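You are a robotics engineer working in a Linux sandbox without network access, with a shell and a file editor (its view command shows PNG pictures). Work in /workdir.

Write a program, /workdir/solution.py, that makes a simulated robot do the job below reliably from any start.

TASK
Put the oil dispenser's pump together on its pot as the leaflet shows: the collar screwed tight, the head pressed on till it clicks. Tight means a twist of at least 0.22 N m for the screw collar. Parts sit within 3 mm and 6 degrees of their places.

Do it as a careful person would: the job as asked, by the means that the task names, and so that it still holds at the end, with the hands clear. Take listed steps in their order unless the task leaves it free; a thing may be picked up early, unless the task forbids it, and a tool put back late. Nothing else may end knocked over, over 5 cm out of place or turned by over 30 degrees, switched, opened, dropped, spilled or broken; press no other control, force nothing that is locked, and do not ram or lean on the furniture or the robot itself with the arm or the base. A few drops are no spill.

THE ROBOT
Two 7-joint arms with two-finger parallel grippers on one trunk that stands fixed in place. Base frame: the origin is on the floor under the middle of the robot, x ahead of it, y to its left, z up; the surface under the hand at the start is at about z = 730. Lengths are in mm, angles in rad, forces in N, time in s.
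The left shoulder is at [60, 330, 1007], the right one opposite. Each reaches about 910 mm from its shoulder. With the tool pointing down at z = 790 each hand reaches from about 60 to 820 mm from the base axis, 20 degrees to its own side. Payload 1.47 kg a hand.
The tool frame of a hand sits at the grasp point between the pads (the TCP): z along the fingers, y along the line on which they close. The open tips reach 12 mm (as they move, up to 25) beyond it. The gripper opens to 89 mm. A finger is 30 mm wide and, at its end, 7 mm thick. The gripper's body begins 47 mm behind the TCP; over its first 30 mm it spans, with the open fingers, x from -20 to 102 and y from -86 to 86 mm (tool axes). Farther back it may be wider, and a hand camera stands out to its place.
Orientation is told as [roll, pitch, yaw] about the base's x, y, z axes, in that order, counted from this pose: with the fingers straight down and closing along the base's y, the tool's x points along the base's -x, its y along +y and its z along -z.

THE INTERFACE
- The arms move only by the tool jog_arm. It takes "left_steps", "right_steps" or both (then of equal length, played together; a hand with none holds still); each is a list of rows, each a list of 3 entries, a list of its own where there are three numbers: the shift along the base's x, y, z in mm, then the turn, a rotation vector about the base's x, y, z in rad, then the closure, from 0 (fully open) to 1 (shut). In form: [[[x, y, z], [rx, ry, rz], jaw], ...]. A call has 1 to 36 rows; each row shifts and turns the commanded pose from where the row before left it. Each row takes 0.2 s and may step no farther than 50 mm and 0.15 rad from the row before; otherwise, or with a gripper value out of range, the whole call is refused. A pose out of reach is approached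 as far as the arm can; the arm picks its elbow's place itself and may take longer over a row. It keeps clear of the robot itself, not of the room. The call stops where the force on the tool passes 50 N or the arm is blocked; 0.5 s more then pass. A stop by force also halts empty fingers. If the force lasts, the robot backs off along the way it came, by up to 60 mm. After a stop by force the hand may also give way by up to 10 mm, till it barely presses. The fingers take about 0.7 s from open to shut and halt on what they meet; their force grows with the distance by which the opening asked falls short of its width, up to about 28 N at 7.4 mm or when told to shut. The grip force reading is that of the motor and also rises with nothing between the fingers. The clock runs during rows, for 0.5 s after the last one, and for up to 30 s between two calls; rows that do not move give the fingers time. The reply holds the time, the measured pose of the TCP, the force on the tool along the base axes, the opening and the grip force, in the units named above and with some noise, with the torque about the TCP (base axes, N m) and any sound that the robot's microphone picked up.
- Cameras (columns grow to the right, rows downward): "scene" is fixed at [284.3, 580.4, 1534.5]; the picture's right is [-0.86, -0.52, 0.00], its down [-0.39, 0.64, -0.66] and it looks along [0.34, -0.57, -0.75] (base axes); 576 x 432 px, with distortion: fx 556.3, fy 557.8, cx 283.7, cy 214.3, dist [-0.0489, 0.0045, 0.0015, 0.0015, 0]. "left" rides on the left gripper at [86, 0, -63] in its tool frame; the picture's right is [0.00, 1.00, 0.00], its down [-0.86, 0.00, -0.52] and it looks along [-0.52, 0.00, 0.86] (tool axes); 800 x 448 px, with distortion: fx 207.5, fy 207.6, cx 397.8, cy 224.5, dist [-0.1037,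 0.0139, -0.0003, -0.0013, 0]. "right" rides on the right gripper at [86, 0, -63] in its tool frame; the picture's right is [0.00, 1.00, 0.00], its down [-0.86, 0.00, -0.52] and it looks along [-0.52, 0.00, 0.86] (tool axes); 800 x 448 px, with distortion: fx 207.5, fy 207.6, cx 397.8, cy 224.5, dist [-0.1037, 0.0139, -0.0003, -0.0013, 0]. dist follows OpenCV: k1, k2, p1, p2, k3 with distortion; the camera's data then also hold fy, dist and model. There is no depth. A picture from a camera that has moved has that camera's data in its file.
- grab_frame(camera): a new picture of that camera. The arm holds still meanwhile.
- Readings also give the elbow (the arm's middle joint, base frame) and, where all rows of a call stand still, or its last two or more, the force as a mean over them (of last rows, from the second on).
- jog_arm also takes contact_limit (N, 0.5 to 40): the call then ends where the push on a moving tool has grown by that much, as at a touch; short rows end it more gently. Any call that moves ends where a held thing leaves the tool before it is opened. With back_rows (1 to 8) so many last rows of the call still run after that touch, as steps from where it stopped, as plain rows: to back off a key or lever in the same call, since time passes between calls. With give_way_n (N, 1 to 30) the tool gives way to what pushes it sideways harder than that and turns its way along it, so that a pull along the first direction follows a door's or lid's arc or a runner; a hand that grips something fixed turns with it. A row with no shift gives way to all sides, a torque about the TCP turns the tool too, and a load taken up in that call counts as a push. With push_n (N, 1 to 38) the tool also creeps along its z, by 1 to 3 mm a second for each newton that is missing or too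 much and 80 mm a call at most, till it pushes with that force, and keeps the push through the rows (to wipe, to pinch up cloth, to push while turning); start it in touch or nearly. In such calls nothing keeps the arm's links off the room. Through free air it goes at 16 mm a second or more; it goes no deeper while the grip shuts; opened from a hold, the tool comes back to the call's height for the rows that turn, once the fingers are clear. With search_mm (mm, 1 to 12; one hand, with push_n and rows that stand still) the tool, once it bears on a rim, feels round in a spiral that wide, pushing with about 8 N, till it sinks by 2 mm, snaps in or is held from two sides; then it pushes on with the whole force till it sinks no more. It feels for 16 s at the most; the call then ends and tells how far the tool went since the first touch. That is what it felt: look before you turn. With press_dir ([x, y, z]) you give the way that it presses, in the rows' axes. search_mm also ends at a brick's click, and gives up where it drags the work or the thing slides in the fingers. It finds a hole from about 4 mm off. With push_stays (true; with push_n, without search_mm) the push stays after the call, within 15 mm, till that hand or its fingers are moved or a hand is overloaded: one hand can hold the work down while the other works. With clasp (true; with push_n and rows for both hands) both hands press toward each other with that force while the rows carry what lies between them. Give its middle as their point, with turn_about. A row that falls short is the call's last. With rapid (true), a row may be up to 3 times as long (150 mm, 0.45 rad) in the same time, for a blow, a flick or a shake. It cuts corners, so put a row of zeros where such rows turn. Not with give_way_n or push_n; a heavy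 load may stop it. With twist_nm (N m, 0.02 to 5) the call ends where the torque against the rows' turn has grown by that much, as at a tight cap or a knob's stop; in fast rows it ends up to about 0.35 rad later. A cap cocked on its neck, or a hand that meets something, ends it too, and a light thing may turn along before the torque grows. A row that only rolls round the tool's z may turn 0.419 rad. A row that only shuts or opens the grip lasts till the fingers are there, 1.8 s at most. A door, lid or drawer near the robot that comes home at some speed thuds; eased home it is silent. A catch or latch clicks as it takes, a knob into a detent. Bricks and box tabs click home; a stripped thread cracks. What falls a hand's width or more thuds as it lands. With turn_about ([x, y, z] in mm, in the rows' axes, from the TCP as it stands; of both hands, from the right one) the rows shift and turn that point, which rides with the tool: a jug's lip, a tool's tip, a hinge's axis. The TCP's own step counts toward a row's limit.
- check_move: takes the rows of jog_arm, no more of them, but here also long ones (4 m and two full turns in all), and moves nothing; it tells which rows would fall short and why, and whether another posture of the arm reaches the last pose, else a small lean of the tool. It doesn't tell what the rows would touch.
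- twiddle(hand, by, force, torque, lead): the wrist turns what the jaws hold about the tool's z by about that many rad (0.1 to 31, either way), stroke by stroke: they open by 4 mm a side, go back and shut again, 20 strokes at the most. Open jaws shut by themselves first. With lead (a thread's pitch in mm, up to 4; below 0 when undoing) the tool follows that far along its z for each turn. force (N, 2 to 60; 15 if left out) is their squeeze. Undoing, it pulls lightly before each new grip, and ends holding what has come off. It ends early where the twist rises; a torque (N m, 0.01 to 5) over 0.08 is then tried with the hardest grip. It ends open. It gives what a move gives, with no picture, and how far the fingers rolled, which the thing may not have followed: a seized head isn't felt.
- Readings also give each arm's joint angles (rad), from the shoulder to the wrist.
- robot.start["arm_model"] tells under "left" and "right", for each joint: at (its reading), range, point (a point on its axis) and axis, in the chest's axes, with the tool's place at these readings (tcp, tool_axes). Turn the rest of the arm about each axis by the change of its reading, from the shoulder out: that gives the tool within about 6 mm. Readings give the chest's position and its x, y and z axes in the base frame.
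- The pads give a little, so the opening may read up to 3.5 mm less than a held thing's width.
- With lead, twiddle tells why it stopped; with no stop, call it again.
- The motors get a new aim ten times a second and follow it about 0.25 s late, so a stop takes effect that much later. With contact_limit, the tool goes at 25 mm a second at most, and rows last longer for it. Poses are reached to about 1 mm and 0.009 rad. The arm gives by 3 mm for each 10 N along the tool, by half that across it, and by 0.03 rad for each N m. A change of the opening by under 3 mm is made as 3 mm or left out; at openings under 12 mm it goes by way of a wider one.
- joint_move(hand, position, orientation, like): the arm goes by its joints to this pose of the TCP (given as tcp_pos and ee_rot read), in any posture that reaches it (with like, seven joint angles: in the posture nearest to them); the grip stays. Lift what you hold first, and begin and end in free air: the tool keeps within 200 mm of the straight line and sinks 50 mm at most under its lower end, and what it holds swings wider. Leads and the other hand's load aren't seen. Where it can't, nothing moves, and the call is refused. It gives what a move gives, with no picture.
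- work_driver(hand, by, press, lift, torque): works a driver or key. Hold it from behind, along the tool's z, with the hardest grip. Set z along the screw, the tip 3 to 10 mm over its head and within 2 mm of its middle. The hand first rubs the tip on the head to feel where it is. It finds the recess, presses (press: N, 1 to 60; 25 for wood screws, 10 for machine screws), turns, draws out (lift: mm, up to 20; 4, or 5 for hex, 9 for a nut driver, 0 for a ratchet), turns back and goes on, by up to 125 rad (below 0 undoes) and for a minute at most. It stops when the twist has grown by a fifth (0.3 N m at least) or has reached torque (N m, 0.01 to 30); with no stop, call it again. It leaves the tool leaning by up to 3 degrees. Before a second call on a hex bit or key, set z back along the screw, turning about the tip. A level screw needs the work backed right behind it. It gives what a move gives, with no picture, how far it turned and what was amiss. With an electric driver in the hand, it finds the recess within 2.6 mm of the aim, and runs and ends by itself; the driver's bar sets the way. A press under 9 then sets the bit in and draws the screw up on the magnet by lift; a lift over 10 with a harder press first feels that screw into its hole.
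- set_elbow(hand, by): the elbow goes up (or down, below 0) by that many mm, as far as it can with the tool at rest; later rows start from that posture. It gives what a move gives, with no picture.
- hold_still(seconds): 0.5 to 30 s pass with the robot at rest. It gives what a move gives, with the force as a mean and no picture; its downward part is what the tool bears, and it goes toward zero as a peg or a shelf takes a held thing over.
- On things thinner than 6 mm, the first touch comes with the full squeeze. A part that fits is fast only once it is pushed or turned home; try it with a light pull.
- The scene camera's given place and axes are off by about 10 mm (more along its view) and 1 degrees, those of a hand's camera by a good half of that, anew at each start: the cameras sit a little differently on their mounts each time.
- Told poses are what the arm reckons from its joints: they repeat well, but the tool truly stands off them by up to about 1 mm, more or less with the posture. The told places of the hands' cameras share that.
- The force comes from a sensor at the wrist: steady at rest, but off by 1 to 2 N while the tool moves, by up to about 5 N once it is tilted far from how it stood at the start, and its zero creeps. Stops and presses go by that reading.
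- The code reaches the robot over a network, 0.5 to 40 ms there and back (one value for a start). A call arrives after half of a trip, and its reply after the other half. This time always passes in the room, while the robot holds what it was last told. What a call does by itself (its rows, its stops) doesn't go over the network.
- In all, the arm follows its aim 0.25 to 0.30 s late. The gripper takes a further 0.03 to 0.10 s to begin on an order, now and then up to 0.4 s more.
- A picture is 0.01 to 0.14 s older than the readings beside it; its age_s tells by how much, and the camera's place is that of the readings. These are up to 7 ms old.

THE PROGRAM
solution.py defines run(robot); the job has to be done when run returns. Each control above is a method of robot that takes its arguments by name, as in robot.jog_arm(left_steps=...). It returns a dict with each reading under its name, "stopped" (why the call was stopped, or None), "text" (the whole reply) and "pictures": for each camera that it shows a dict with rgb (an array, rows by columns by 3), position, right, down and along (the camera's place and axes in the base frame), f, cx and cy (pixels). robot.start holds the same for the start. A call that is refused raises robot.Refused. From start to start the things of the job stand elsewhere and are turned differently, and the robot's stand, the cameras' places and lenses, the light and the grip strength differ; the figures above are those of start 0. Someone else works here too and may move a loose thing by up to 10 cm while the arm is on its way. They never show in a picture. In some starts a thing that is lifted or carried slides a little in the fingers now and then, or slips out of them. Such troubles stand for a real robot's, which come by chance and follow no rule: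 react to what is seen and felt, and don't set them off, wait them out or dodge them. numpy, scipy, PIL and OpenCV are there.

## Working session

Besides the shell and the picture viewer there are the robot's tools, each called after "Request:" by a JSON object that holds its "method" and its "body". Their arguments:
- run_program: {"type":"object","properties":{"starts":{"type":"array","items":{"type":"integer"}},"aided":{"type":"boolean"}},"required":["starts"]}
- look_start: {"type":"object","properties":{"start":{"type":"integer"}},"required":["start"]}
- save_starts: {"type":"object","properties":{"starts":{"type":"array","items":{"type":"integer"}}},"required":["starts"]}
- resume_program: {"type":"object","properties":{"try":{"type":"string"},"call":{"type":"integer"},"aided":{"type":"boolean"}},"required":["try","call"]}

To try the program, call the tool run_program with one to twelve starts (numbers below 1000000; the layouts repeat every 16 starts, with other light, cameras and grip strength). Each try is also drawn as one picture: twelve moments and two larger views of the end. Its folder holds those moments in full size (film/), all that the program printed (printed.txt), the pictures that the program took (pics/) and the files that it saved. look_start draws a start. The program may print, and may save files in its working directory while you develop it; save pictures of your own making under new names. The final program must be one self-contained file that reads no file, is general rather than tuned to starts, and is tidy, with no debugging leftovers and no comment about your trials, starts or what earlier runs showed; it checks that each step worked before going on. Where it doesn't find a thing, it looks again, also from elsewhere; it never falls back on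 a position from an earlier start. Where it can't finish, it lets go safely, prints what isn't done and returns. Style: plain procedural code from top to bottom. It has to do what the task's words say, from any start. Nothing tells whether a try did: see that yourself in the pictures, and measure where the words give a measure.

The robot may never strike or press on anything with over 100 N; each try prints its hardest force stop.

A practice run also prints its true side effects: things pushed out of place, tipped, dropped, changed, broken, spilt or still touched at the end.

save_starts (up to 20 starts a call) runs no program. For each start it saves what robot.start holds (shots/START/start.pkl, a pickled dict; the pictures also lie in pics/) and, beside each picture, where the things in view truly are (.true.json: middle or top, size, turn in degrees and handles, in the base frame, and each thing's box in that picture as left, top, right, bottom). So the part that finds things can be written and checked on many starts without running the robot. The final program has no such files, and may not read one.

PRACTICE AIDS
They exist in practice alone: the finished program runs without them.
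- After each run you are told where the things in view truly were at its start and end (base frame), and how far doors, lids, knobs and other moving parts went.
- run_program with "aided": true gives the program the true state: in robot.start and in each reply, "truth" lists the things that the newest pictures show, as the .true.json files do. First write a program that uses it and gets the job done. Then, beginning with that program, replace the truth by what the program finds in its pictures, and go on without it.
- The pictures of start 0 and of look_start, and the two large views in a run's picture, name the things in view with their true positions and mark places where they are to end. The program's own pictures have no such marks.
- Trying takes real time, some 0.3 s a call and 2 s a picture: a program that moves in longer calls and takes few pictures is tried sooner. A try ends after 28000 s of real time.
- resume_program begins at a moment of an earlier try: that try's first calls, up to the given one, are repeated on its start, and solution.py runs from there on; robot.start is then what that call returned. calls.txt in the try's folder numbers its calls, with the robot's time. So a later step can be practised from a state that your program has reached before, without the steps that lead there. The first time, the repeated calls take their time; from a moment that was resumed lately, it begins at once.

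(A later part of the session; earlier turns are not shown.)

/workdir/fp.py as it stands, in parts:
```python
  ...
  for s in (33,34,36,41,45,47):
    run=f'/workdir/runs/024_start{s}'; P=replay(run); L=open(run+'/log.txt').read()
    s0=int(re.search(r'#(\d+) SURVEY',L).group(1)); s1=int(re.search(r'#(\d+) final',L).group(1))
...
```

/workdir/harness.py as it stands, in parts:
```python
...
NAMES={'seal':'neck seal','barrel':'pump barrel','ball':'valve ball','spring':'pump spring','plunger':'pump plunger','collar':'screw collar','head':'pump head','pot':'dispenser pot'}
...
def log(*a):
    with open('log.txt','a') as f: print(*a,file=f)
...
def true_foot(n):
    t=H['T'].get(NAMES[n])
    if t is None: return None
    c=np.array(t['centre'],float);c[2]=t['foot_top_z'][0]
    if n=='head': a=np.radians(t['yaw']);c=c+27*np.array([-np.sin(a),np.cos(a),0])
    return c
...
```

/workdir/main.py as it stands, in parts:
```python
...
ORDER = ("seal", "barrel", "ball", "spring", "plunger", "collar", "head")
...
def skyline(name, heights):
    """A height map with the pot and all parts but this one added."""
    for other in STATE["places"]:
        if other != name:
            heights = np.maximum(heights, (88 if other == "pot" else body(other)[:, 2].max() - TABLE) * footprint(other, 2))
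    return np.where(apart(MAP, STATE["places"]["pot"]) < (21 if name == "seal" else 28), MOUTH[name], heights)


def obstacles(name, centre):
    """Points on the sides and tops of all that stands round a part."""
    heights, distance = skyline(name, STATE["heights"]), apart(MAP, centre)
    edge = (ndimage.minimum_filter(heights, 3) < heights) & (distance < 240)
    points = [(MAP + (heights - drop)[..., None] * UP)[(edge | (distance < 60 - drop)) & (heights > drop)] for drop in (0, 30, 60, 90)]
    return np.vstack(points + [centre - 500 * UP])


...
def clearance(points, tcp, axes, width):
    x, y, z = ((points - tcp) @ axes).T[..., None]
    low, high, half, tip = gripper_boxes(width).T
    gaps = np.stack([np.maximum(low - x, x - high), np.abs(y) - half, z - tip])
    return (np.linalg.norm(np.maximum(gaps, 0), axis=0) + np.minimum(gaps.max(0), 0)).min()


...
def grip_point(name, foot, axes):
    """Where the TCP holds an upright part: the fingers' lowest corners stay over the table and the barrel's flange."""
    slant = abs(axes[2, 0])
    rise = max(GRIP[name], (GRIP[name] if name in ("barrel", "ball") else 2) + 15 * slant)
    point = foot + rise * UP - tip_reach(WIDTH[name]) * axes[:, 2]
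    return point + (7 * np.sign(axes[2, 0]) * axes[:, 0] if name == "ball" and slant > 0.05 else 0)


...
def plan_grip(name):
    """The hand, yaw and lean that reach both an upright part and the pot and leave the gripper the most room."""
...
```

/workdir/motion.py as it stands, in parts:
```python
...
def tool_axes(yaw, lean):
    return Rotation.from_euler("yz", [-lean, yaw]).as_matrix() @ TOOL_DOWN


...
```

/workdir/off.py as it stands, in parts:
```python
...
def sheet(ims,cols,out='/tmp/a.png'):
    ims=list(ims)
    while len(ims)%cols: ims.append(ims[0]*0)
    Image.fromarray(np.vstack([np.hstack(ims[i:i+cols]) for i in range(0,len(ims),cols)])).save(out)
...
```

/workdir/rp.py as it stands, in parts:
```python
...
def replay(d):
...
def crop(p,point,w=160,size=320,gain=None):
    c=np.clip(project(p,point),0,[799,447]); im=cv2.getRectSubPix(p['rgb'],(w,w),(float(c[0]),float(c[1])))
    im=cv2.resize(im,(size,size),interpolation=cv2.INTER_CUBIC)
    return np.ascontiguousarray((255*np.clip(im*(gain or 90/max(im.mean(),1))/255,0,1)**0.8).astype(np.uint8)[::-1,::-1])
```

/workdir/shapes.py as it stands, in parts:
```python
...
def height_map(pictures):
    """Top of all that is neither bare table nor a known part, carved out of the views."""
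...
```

Request:
{"method": "run_program", "body": {"starts": [50,52,55,56,58], "aided": true}}

```text
start 50: the program ran to its end; ended at 859 s after 599 calls; force stops 0; side effects: none; picture: runs/026_start50/film.png
truly, at the start (base frame, mm): dispenser pot middle [569.0, 65.0, 784.0], turned -91.0 degrees; neck seal middle [679.0, -239.0, 736.0], turned 60.0 degrees; pump barrel middle [448.0, 77.0, 785.0], turned 142.0 degrees; pump spring middle [422.0, 187.0, 755.0], turned 133.0 degrees; pump plunger middle [600.0, 222.0, 773.0], turned -99.0 degrees; screw collar middle [380.0, -72.0, 748.0], turned 102.0 degrees; pump head middle [511.0, -237.0, 743.0], turned -30.0 degrees; ball rest middle [496.0, -80.0, 734.0], turned 90.0 degrees; strainer cover middle [606.0, -330.0, 777.0], turned 90.0 degrees; drying block middle [600.0, 222.0, 743.0], turned -99.0 degrees; new mesh middle [536.0, -380.0, 761.0], turned 90.0 degrees; clogged mesh middle [686.0, -330.0, 761.0], turned 90.0 degrees; thumb nut middle [486.0, -440.0, 738.0], turned 90.0 degrees; leaflet middle [833.0, -40.0, 863.0], turned -87.0 degrees
truly, at the end (base frame, mm): 
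The pump is together.

start 52: the program ran to its end; ended at 834 s after 583 calls; force stops 0; side effects: none; picture: runs/026_start52/film.png
truly, at the start (base frame, mm): dispenser pot middle [438.0, -51.0, 784.0], turned 105.0 degrees; neck seal middle [740.0, -147.0, 736.0], turned -71.0 degrees; pump barrel middle [641.0, 153.0, 785.0], turned 55.0 degrees; valve ball middle [625.0, -239.0, 737.0], turned 94.0 degrees; pump spring middle [644.0, -171.0, 755.0], turned -68.0 degrees; pump plunger middle [640.0, 60.0, 773.0], turned -96.0 degrees; screw collar middle [581.0, -41.0, 748.0], turned -83.0 degrees; pump head middle [656.0, -362.0, 743.0], turned 86.0 degrees; ball rest middle [546.0, -180.0, 734.0], turned 90.0 degrees; strainer cover middle [656.0, -430.0, 777.0], turned 90.0 degrees; drying block middle [640.0, 60.0, 743.0], turned -96.0 degrees; new mesh middle [586.0, -480.0, 761.0], turned 90.0 degrees
truly, at the end (base frame, mm): dispenser pot middle [438.0, -51.0, 784.0], turned 105.0 degrees; neck seal middle [530.0, -349.0, 736.0], turned 59.0 degrees; pump barrel middle [625.0, 216.0, 747.0], turned 17.0 degrees; valve ball middle [622.0, -239.0, 737.0], turned 95.0 degrees; pump spring middle [640.0, -172.0, 755.0], turned -67.0 degrees; pump plunger middle [807.0, 193.0, 738.0], turned 168.0 degrees; screw collar middle [535.0, 285.0, 748.0], turned 149.0 degrees; pump head middle [656.0, -362.0, 743.0], turned 86.0 degrees; small coconut oil bottle middle [456.0, 537.0, 788.0], turned -110.0 degrees; small coconut oil bottle middle [536.0, 537.0, 788.0], turned -90.0 degrees; new mesh middle [586.0, -480.0, 761.0], turned 90.0 degrees; thumb nut middle [536.0, -540.0, 738.0], turned 90.0 degrees; strainer cover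 middle [656.0, -430.0, 777.0], turned 90.0 degrees; small coconut oil bottle middle [616.0, 537.0, 788.0], turned -70.0 degrees; ball rest middle [546.0, -180.0, 734.0], turned 90.0 degrees; green price rail middle [556.0, 608.0, 756.0], turned 0.0 degrees
The pump is together.

start 55: the program ran to its end; ended at 846 s after 601 calls; force stops 0; side effects: none; picture: runs/026_start55/film.png
truly, at the start (base frame, mm): dispenser pot middle [554.0, -95.0, 784.0], turned -100.0 degrees; neck seal middle [483.0, -369.0, 736.0], turned 172.0 degrees; pump barrel middle [445.0, 22.0, 785.0], turned -174.0 degrees; valve ball middle [444.0, -74.0, 737.0], turned -67.0 degrees; pump spring middle [662.0, -75.0, 755.0], turned 69.0 degrees; pump plunger middle [613.0, 50.0, 773.0], turned -94.0 degrees; screw collar middle [682.0, -137.0, 748.0], turned -21.0 degrees; pump head middle [356.0, -268.0, 743.0], turned -21.0 degrees; ball rest middle [496.0, -230.0, 734.0], turned 90.0 degrees; drying block middle [613.0, 50.0, 743.0], turned -94.0 degrees; strainer cover middle [606.0, -480.0, 777.0], turned 90.0 degrees; new mesh middle [536.0, -530.0, 761.0], turned 90.0 degrees; clogged mesh middle [686.0, -480.0, 761.0], turned 90.0 degrees; thumb nut middle [486.0, -590.0, 738.0], turned 90.0 degrees; mesh retainer middle [656.0, -570.0, 737.0], turned 90.0 degrees; small coconut oil bottle middle [486.0, 487.0, 788.0], turned -90.0 degrees
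truly, at the end (base frame, mm): dispenser pot middle [554.0, -95.0, 784.0], turned -100.0 degrees; neck seal middle [384.0, -14.0, 736.0], turned -159.0 degrees; pump barrel middle [394.0, 63.0, 747.0], turned -137.0 degrees; valve ball middle [447.0, -75.0, 737.0], turned -65.0 degrees; pump spring middle [711.0, -52.0, 739.0], turned 75.0 degrees; pump plunger middle [640.0, -54.0, 738.0], turned 93.0 degrees; screw collar middle [421.0, -194.0, 756.0], turned 24.0 degrees; pump head middle [463.0, -258.0, 740.0], turned -101.0 degrees; small coconut oil bottle middle [566.0, 487.0, 788.0], turned -70.0 degrees; new mesh middle [536.0, -530.0, 761.0], turned 90.0 degrees; ball rest middle [496.0, -230.0, 734.0], turned 90.0 degrees; strainer cover middle [606.0, -480.0, 777.0], turned 90.0 degrees; thumb nut middle [486.0, -590.0, 738.0], turned 90.0 degrees
The pump is together.

start 56: the program ran to its end; ended at 859 s after 583 calls; force stops 0; side effects: none; picture: runs/026_start56/film.png
truly, at the start (base frame, mm): dispenser pot middle [520.0, 60.0, 784.0], turned 7.0 degrees; neck seal middle [744.0, -24.0, 736.0], turned 153.0 degrees; pump barrel middle [463.0, 201.0, 785.0], turned 85.0 degrees; valve ball middle [677.0, -82.0, 737.0], turned 74.0 degrees; pump spring middle [688.0, 25.0, 755.0], turned -60.0 degrees; pump plunger middle [655.0, 208.0, 773.0], turned -93.0 degrees; screw collar middle [565.0, -182.0, 748.0], turned 128.0 degrees; pump head middle [678.0, -199.0, 743.0], turned -54.0 degrees; ball rest middle [546.0, -80.0, 734.0], turned 90.0 degrees; strainer cover middle [656.0, -330.0, 777.0], turned 90.0 degrees; new mesh middle [586.0, -380.0, 761.0], turned 90.0 degrees; thumb nut middle [536.0, -440.0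, 738.0], turned 90.0 degrees; drying block middle [655.0, 208.0, 743.0], turned -93.0 degrees
truly, at the end (base frame, mm): dispenser pot middle [520.0, 60.0, 784.0], turned 7.0 degrees; neck seal middle [649.0, -27.0, 736.0], turned 154.0 degrees; pump barrel middle [457.0, 265.0, 747.0], turned 20.0 degrees; valve ball middle [674.0, -81.0, 737.0], turned 74.0 degrees; pump spring middle [640.0, 99.0, 739.0], turned 29.0 degrees; pump plunger middle [658.0, 203.0, 764.0], turned 2.0 degrees; screw collar middle [448.0, -82.0, 748.0], turned -88.0 degrees; pump head middle [425.0, -255.0, 740.0], turned 8.0 degrees; thumb nut middle [536.0, -440.0, 738.0], turned 90.0 degrees; new mesh middle [586.0, -380.0, 761.0], turned 90.0 degrees; small coconut oil bottle middle [456.0, 637.0, 788.0], turned -110.0 degrees; strainer cover middle [656.0, -330.0, 777.0], turned 90.0 degrees; small coconut oil bottle middle [536.0, 637.0, 788.0], turned -90.0 degrees
The pump is together.

start 58: the program ran to its end; ended at 889 s after 605 calls; force stops 0; side effects: none; picture: runs/026_start58/film.png
truly, at the start (base frame, mm): dispenser pot middle [623.0, -53.0, 784.0], turned -81.0 degrees; neck seal middle [479.0, -18.0, 736.0], turned 0.0 degrees; pump barrel middle [622.0, -181.0, 785.0], turned 51.0 degrees; valve ball middle [463.0, -314.0, 737.0], turned -143.0 degrees; pump spring middle [734.0, -10.0, 755.0], turned 136.0 degrees; pump plunger middle [618.0, 137.0, 773.0], turned -78.0 degrees; screw collar middle [578.0, -261.0, 748.0], turned 22.0 degrees; pump head middle [732.0, -254.0, 743.0], turned -78.0 degrees; ball rest middle [546.0, -180.0, 734.0], turned 90.0 degrees; strainer cover middle [656.0, -430.0, 777.0], turned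 90.0 degrees; new mesh middle [586.0, -480.0, 761.0], turned 90.0 degrees; thumb nut middle [536.0, -540.0, 738.0], turned 90.0 degrees; drying block middle [618.0, 137.0, 743.0], turned -78.0 degrees; clogged mesh middle [736.0, -430.0, 761.0], turned 90.0 degrees
truly, at the end (base frame, mm): dispenser pot middle [623.0, -53.0, 784.0], turned -81.0 degrees; neck seal middle [532.0, -51.0, 736.0], turned -27.0 degrees; pump barrel middle [621.0, -182.0, 785.0], turned 51.0 degrees; valve ball middle [465.0, -313.0, 737.0], turned -144.0 degrees; pump spring middle [712.0, -72.0, 739.0], turned -177.0 degrees; pump plunger middle [617.0, 137.0, 773.0], turned -73.0 degrees; screw collar middle [324.0, 114.0, 748.0], turned 110.0 degrees; pump head middle [412.0, -291.0, 743.0], turned 146.0 degrees; small coconut oil bottle middle [456.0, 537.0, 788.0], turned -110.0 degrees; small coconut oil bottle middle [536.0, 537.0, 788.0], turned -90.0 degrees; new mesh middle [586.0, -480.0, 761.0], turned 90.0 degrees; thumb nut middle [536.0, -540.0, 738.0], turned 90.0 degrees; strainer cover middle [656.0, -430.0, 777.0], turned 90.0 degrees; small coconut oil bottle middle [616.0, 537.0, 788.0], turned -70.0 degrees; ball rest middle [546.0, -180.0, 734.0], turned 90.0 degrees; green price rail middle [556.0, 608.0, 756.0], turned 0.0 degrees
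The pump is together.
```

```bash
cd /workdir; for s in 50 52 55 56 58; do echo == $s; grep -E "ORBITED|no pick" runs/026_start$s/log.txt | cut -c1-100 | sed 's/ORBITED//; s/| TRUE//' | paste -s -d';' | tr -s ' '; done
cat > /tmp/v3.py <<'E'
from rp import *
import re
ims=[]
for s in (50,52,55,56,58):
    run=f'/workdir/runs/026_start{s}'; P=replay(run); L=open(run+'/log.txt').read(); ks=sorted(P.meta)
    for name in ORDER:
        a=int(re.search(r'#(\d+) ORBIT '+name,L).group(1)); b=int(re.search(r'#(\d+) ORBITED '+name,L).group(1))
        V=[c for c in ks if a<c<=b]
        if not V: ims.append(np.zeros((200,200,3),np.uint8)); continue
        p=P[V[1]]; c=np.array(P.meta[V[-1]]['T'][NAMES[name]]['centre'],float)
        ims.append(crop(p,c,130,200))
sheet(ims,7)
E
python /tmp/v3.py
```

```text
== 50
#414 seal (old) [ 678. -239. 730.] yaw 60 tilt 0;#446 barrel (old) [448. 77. 730.] yaw 142 tilt 0;#476 ball (old) [668. 131. 730.] yaw 47 tilt 0;#507 spring (old) [422. 187. 730.] yaw 133 tilt 0;#538 plunger (old) [600. 222. 736.] yaw -99 tilt 0;#568 collar (old) [380. -72. 730.] yaw 102 tilt 0;#597 head (old) [ 524.5 -213.62 730. ] yaw -30 tilt 0
== 52
#187 no pick head something is in the way to the head;#387 seal [ 530. -349. 730.] yaw 59 tilt 0;#423 barrel [625. 216. 714.] yaw 17 tilt 85;#457 ball [ 622. -239. 729.] yaw 95 tilt 4;#486 spring [ 640. -172. 730.] yaw -67 tilt 0;#519 plunger [807. 193. 724.] yaw 168 tilt 94;#547 collar [535. 285. 730.] yaw 149 tilt 180;#578 head [ 629.07 -360.12 730. ] yaw 86 tilt 0
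== 55
#403 seal [384. -14. 730.] yaw -159 tilt 180;#440 barrel [394. 63. 714.] yaw -137 tilt 85;#474 ball [447. -75. 729.] yaw -65 tilt 7;#507 spring [711. -52. 728.] yaw 75 tilt 90;#536 plunger [640. -54. 725.] yaw 93 tilt 94;#568 collar [ 421. -194. 718.] yaw 24 tilt 97;#596 head [ 489.5 -263.15 718. ] yaw -101 tilt 90
== 56
#91 no pick seal the seal is not where it was;#393 seal [649. -27. 730.] yaw 154 tilt 0;#425 barrel [457. 265. 716.] yaw 20 tilt 85;#459 ball [674. -81. 728.] yaw 74 tilt 15;#492 spring [640. 99. 729.] yaw 29 tilt 90;#522 plunger [658. 203. 749.] yaw 2 tilt 94;#552 collar [448. -82. 730.] yaw -88 tilt 0;#581 head [ 421.24 -228.26 718. ] yaw 8 tilt 90
== 58
#413 seal [532. -51. 730.] yaw -27 tilt 180;#443 barrel [ 621. -182. 730.] yaw 51 tilt 0;#471 ball [ 465. -313. 728.] yaw -144 tilt 16;#505 spring [712. -72. 728.] yaw -177 tilt 90;#536 plunger [617. 137. 736.] yaw -73 tilt 0;#568 collar [324. 114. 730.] yaw 110 tilt 0;#600 head [ 396.9 -313.38 730. ] yaw 146 tilt 180
```

View /tmp/a.png

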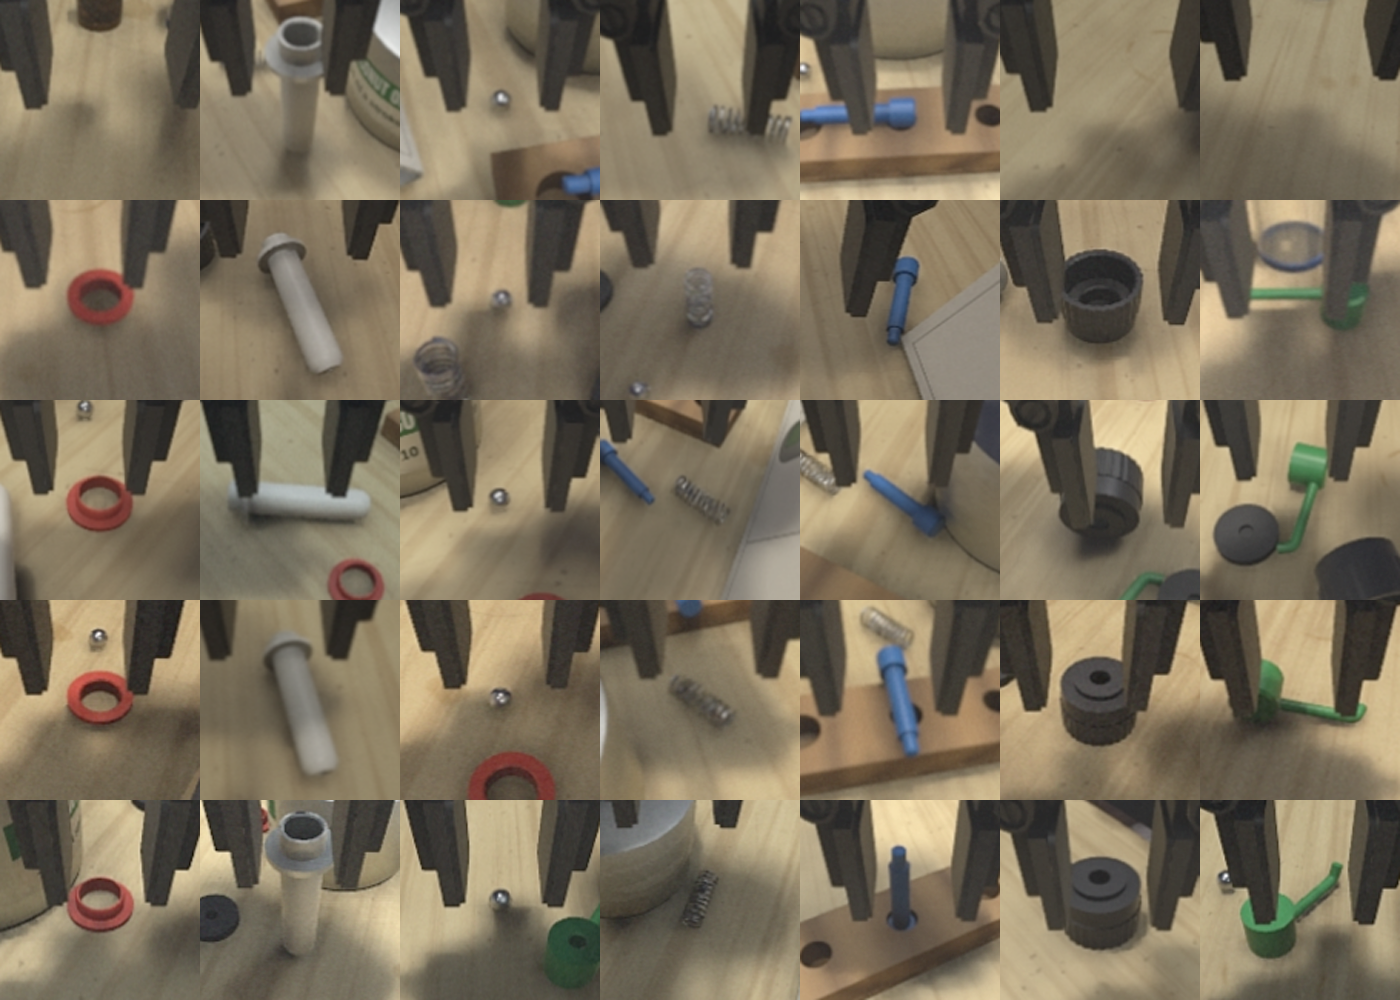

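```bash
cd /workdir && grep -E "^#(1[6-8][0-9]) " runs/026_start52/log.txt | cut -c1-230; grep -E "^(18[0-7]) " runs/026_start52/joints.txt | cut -c1-130; cat > /tmp/v4.py <<'E'
from rp import *
P=replay('026_start52'); ks=[c for c in sorted(P.meta) if 165<c<190]; print(ks)
sheet([np.ascontiguousarray(P[c]['rgb'][::-1,::-1][:,100:700]) for c in ks[-4:]],2)
E
python /tmp/v4.py
```

```text
#168 plan head (-25.60 right -2.71 0.17 -17.35 539.48)
#181 measure head [ 628.18 -359.85  729.36] support 0.65 0.67 | TRUE [ 629.07 -360.12  730.  ] yaw 86 tilt 0
#183 measure head [ 628.32 -359.7   729.15] support 0.64 0.84 | TRUE [ 629.07 -360.12  730.  ] yaw 86 tilt 0
#185 measure head [ 628.28 -359.87  728.98] support 0.61 0.82 | TRUE [ 629.07 -360.12  730.  ] yaw 86 tilt 0
#187 no pick head something is in the way to the head
180 r [ 632. -359.  959.] [-0.01 -0.17 -2.71] [ 0.23  0.52 -0.34  1.37  0.09  1.44 -0.53] [ 247. -305. 1237.]
182 r [ 632. -358.  839.] [ 0.   -0.17 -2.71] [ 0.22  0.62 -0.31  1.57  0.1   1.14 -0.53] [ 268. -299. 1217.]
184 r [ 632. -358.  794.] [ 0.   -0.16 -2.7 ] [ 0.21  0.68 -0.29  1.61  0.12  1.03 -0.55] [ 281. -298. 1204.]
186 r [ 632. -358.  792.] [ 0.   -0.17 -2.7 ] [ 0.21  0.68 -0.29  1.61  0.12  1.03 -0.54] [ 281. -298. 1203.]
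187 r [ 632. -358.  810.] [ 0.   -0.16 -2.7 ] [ 0.21  0.65 -0.29  1.6   0.11  1.06 -0.54] [ 276. -299. 1210.]
[166, 168, 173, 177, 181, 183, 185]
```

View /tmp/a.png

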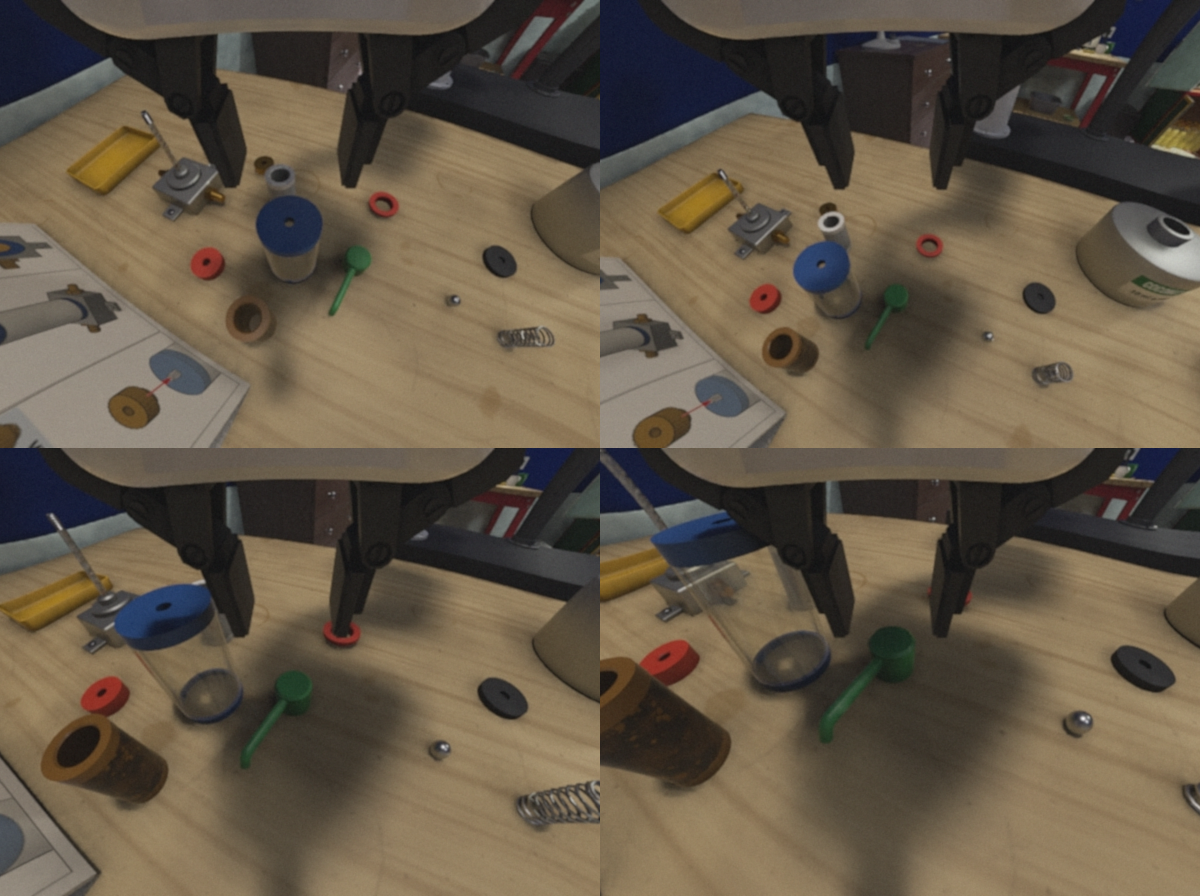

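```bash
cd /workdir && grep -h "plan head" runs/02*_start36/log.txt runs/02*_start52/log.txt | cut -c1-100; grep -h " plan " runs/02[1-6]_*/log.txt | awk '{gsub(/[()]/,""); if ($8<8) print $3,$5,$6,$7,$8,$9}' | sort | uniq | paste -s -d'|'; cat > /tmp/v5.py <<'E'
from rp import *
import builtins; builtins.note=lambda *a,**k:None
P=replay('026_start52'); ks=sorted(P.meta)
m=P.meta[173]; STATE['places']=m['places']; STATE['turns']=m['turns']; STATE['label']=None
first=[P[c] for c in ks[:28]]; later=[P[c] for c in ks if c<=168][-12:]
ims=[]
for pics in (first,later):
    H=STATE['heights']=height_map(pics); foot=STATE['places']['head']; pts=obstacles('head',foot)
    print(plan_grip('head'))
    print([(round(y,2),round(clearance(pts,grip_point('head',foot,tool_axes(y,0)),tool_axes(y,0),44),1)) for y in (-0.6,-0.5,-0.4,2.6,2.7,3.5)])
    S=skyline('head',H)[50:130,0:90]; im=cv2.applyColorMap(np.clip(S*1.8,0,255).astype(np.uint8),cv2.COLORMAP_TURBO)[...,::-1]
    im=cv2.resize(im,None,fx=7,fy=7,interpolation=cv2.INTER_NEAREST).copy()
    for (x,y),r in (((656,-430),31),((629,-360),15)): cv2.circle(im,(int(((y+540)/4+.5)*7),int(((x-300)/4-50+.5)*7)),int(r*7/4),(255,255,255),1)
    ims.append(im[::-1,::-1])
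sheet(ims,2)
E
python /tmp/v5.py
```

```text
#376 plan head (-7.88 right -0.47 0.26 -1.08 433.64)
#149 plan head (-8.00 right -0.47 0.26 -1.18 433.75)
#168 plan head (-25.60 right -2.71 0.17 -17.35 539.48)
ball left 4.29 0.00 6.89 564.24|ball right -4.60 0.17 -3.60 625.42|ball right -4.61 0.17 -3.62 625.30|ball right -5.22 0.09 -10.96 624.76|ball right -5.22 0.09 -11.89 625.04|ball right -5.22 0.09 -12.64 624.79|ball right -5.30 0.26 -3.39 620.83|collar right -1.38 0.00 -1.78 578.83|head right -0.41 0.09 7.15 611.19|head right -0.41 0.09 7.50 611.46|head right -0.47 0.26 -1.08 433.64|head right -0.47 0.26 -1.18 433.75|head right -1.20 0.00 -0.55 610.74|head right -2.01 0.00 -3.70 582.84|head right -2.01 0.00 -3.70 583.17|head right -2.71 0.17 -17.35 539.48|head right -3.15 0.00 3.68 593.81|head right -5.61 0.26 -13.80 571.88|head right -5.78 0.17 -12.60 589.08|head right -5.92 0.09 -12.64 606.57|head right -5.92 0.09 -21.05 604.19|seal right -0.14 0.26 2.54 618.72|seal right -0.16 0.17 4.30 589.12|seal right -2.51 0.00 -1.41 581.22|spring left 5.40 0.26 -7.18 621.28|spring right -3.38 0.00 -3.00 585.85|spring right -4.36 0.09 -9.48 588.26
('right', -0.47270713252494, 0.26)
[(-0.6, -25.0), (-0.5, -25.0), (-0.4, -25.0), (2.6, -27.6), (2.7, -26.3), (3.5, -25.0)]
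('right', -2.705808797008873, 0.17)
[(-0.6, -21.6), (-0.5, -25.0), (-0.4, -25.0), (2.6, -27.6), (2.7, -26.3), (3.5, -25.0)]
```

View /tmp/a.png

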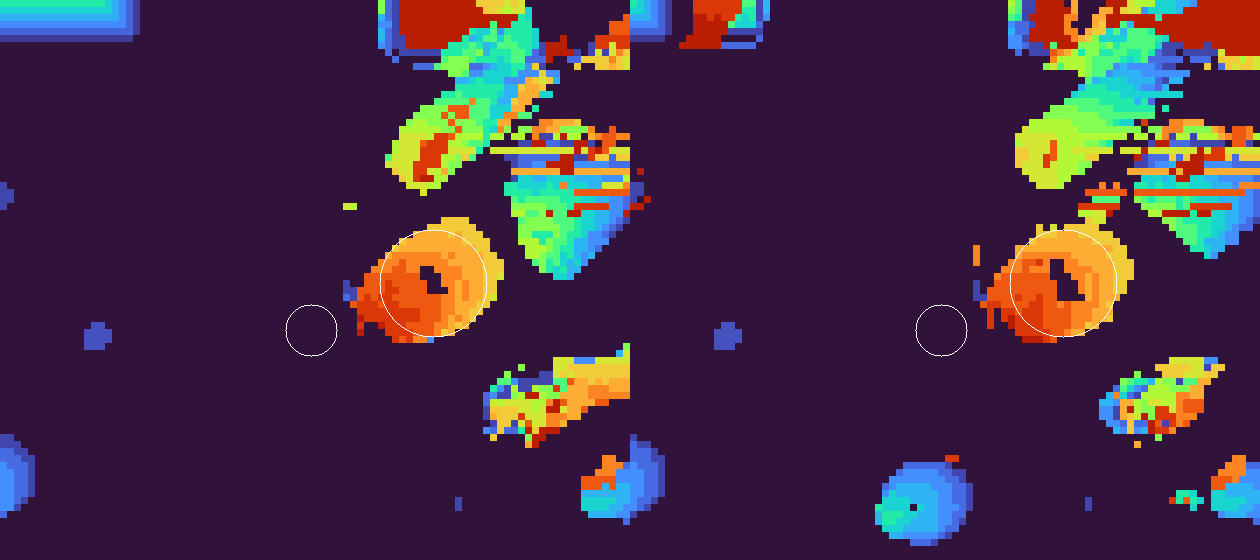

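```bash
cd /workdir && cat > /tmp/v6.py <<'E'
from rp import *
import builtins; builtins.note=lambda *a,**k:print(a[2]) if a[0]=='plan' else None
P=replay('026_start52'); ks=sorted(P.meta)
m=P.meta[173]; STATE['places']={k:m['places'][k] for k in('pot','head')}; STATE['turns']=m['turns']; STATE['label']=None
first=[P[c] for c in ks[:28]]; orb=[P[c] for c in ks if 547<c<=578]; print([p['tcp'].round() for p in orb])
ims=[]; H0=height_map(first); H1=height_map(orb)
for H in (H1,np.minimum(H0,H1)):
    STATE['heights']=H; foot=STATE['places']['head']; pts=obstacles('head',foot); plan_grip('head')
    S=skyline('head',H)[50:130,0:90]; im=cv2.applyColorMap(np.clip(S*1.8,0,255).astype(np.uint8),cv2.COLORMAP_TURBO)[...,::-1]
    im=cv2.resize(im,None,fx=7,fy=7,interpolation=cv2.INTER_NEAREST).copy()
    for (x,y),r in (((656,-430),31),((629,-360),15),((736,-430),20),((586,-480),18)): cv2.circle(im,(int(((y+540)/4+.5)*7),int(((x-300)/4-50+.5)*7)),int(r*7/4),(255,255,255),1)
    ims.append(im[::-1,::-1])
sheet(ims,2); print({k:(v.get('size'),v['foot_top_z']) for k,v in m['T'].items() if 'cover' in k or 'mesh' in k or 'leaf' in k})
E
python /tmp/v6.py
```

```text
[array([ 620., -326.,  906.]), array([ 665., -306.,  834.]), array([ 705., -334.,  905.]), array([ 704., -382.,  905.]), array([ 660., -406.,  915.]), array([ 618., -382.,  914.]), array([ 720., -312.,  835.])]
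(4.207823716284334, 'right', -0.47270713252494, 0.26, 8.993186430236944, 433.65383180651946)
(4.207823716284334, 'right', -0.47270713252494, 0.26, 8.993186430236944, 433.65383180651946)
{'strainer cover': ([56.0, 56.0, 94.0], [730.0, 823.0]), 'new mesh': ([36.0, 36.0, 62.0], [730.0, 792.0]), 'leaflet': ([420.0, 193.0, 265.0], [730.0, 995.0]), 'clogged mesh': ([36.0, 36.0, 62.0], [730.0, 792.0]), 'mesh retainer': ([38.0, 38.0, 14.0], [730.0, 744.0])}
```

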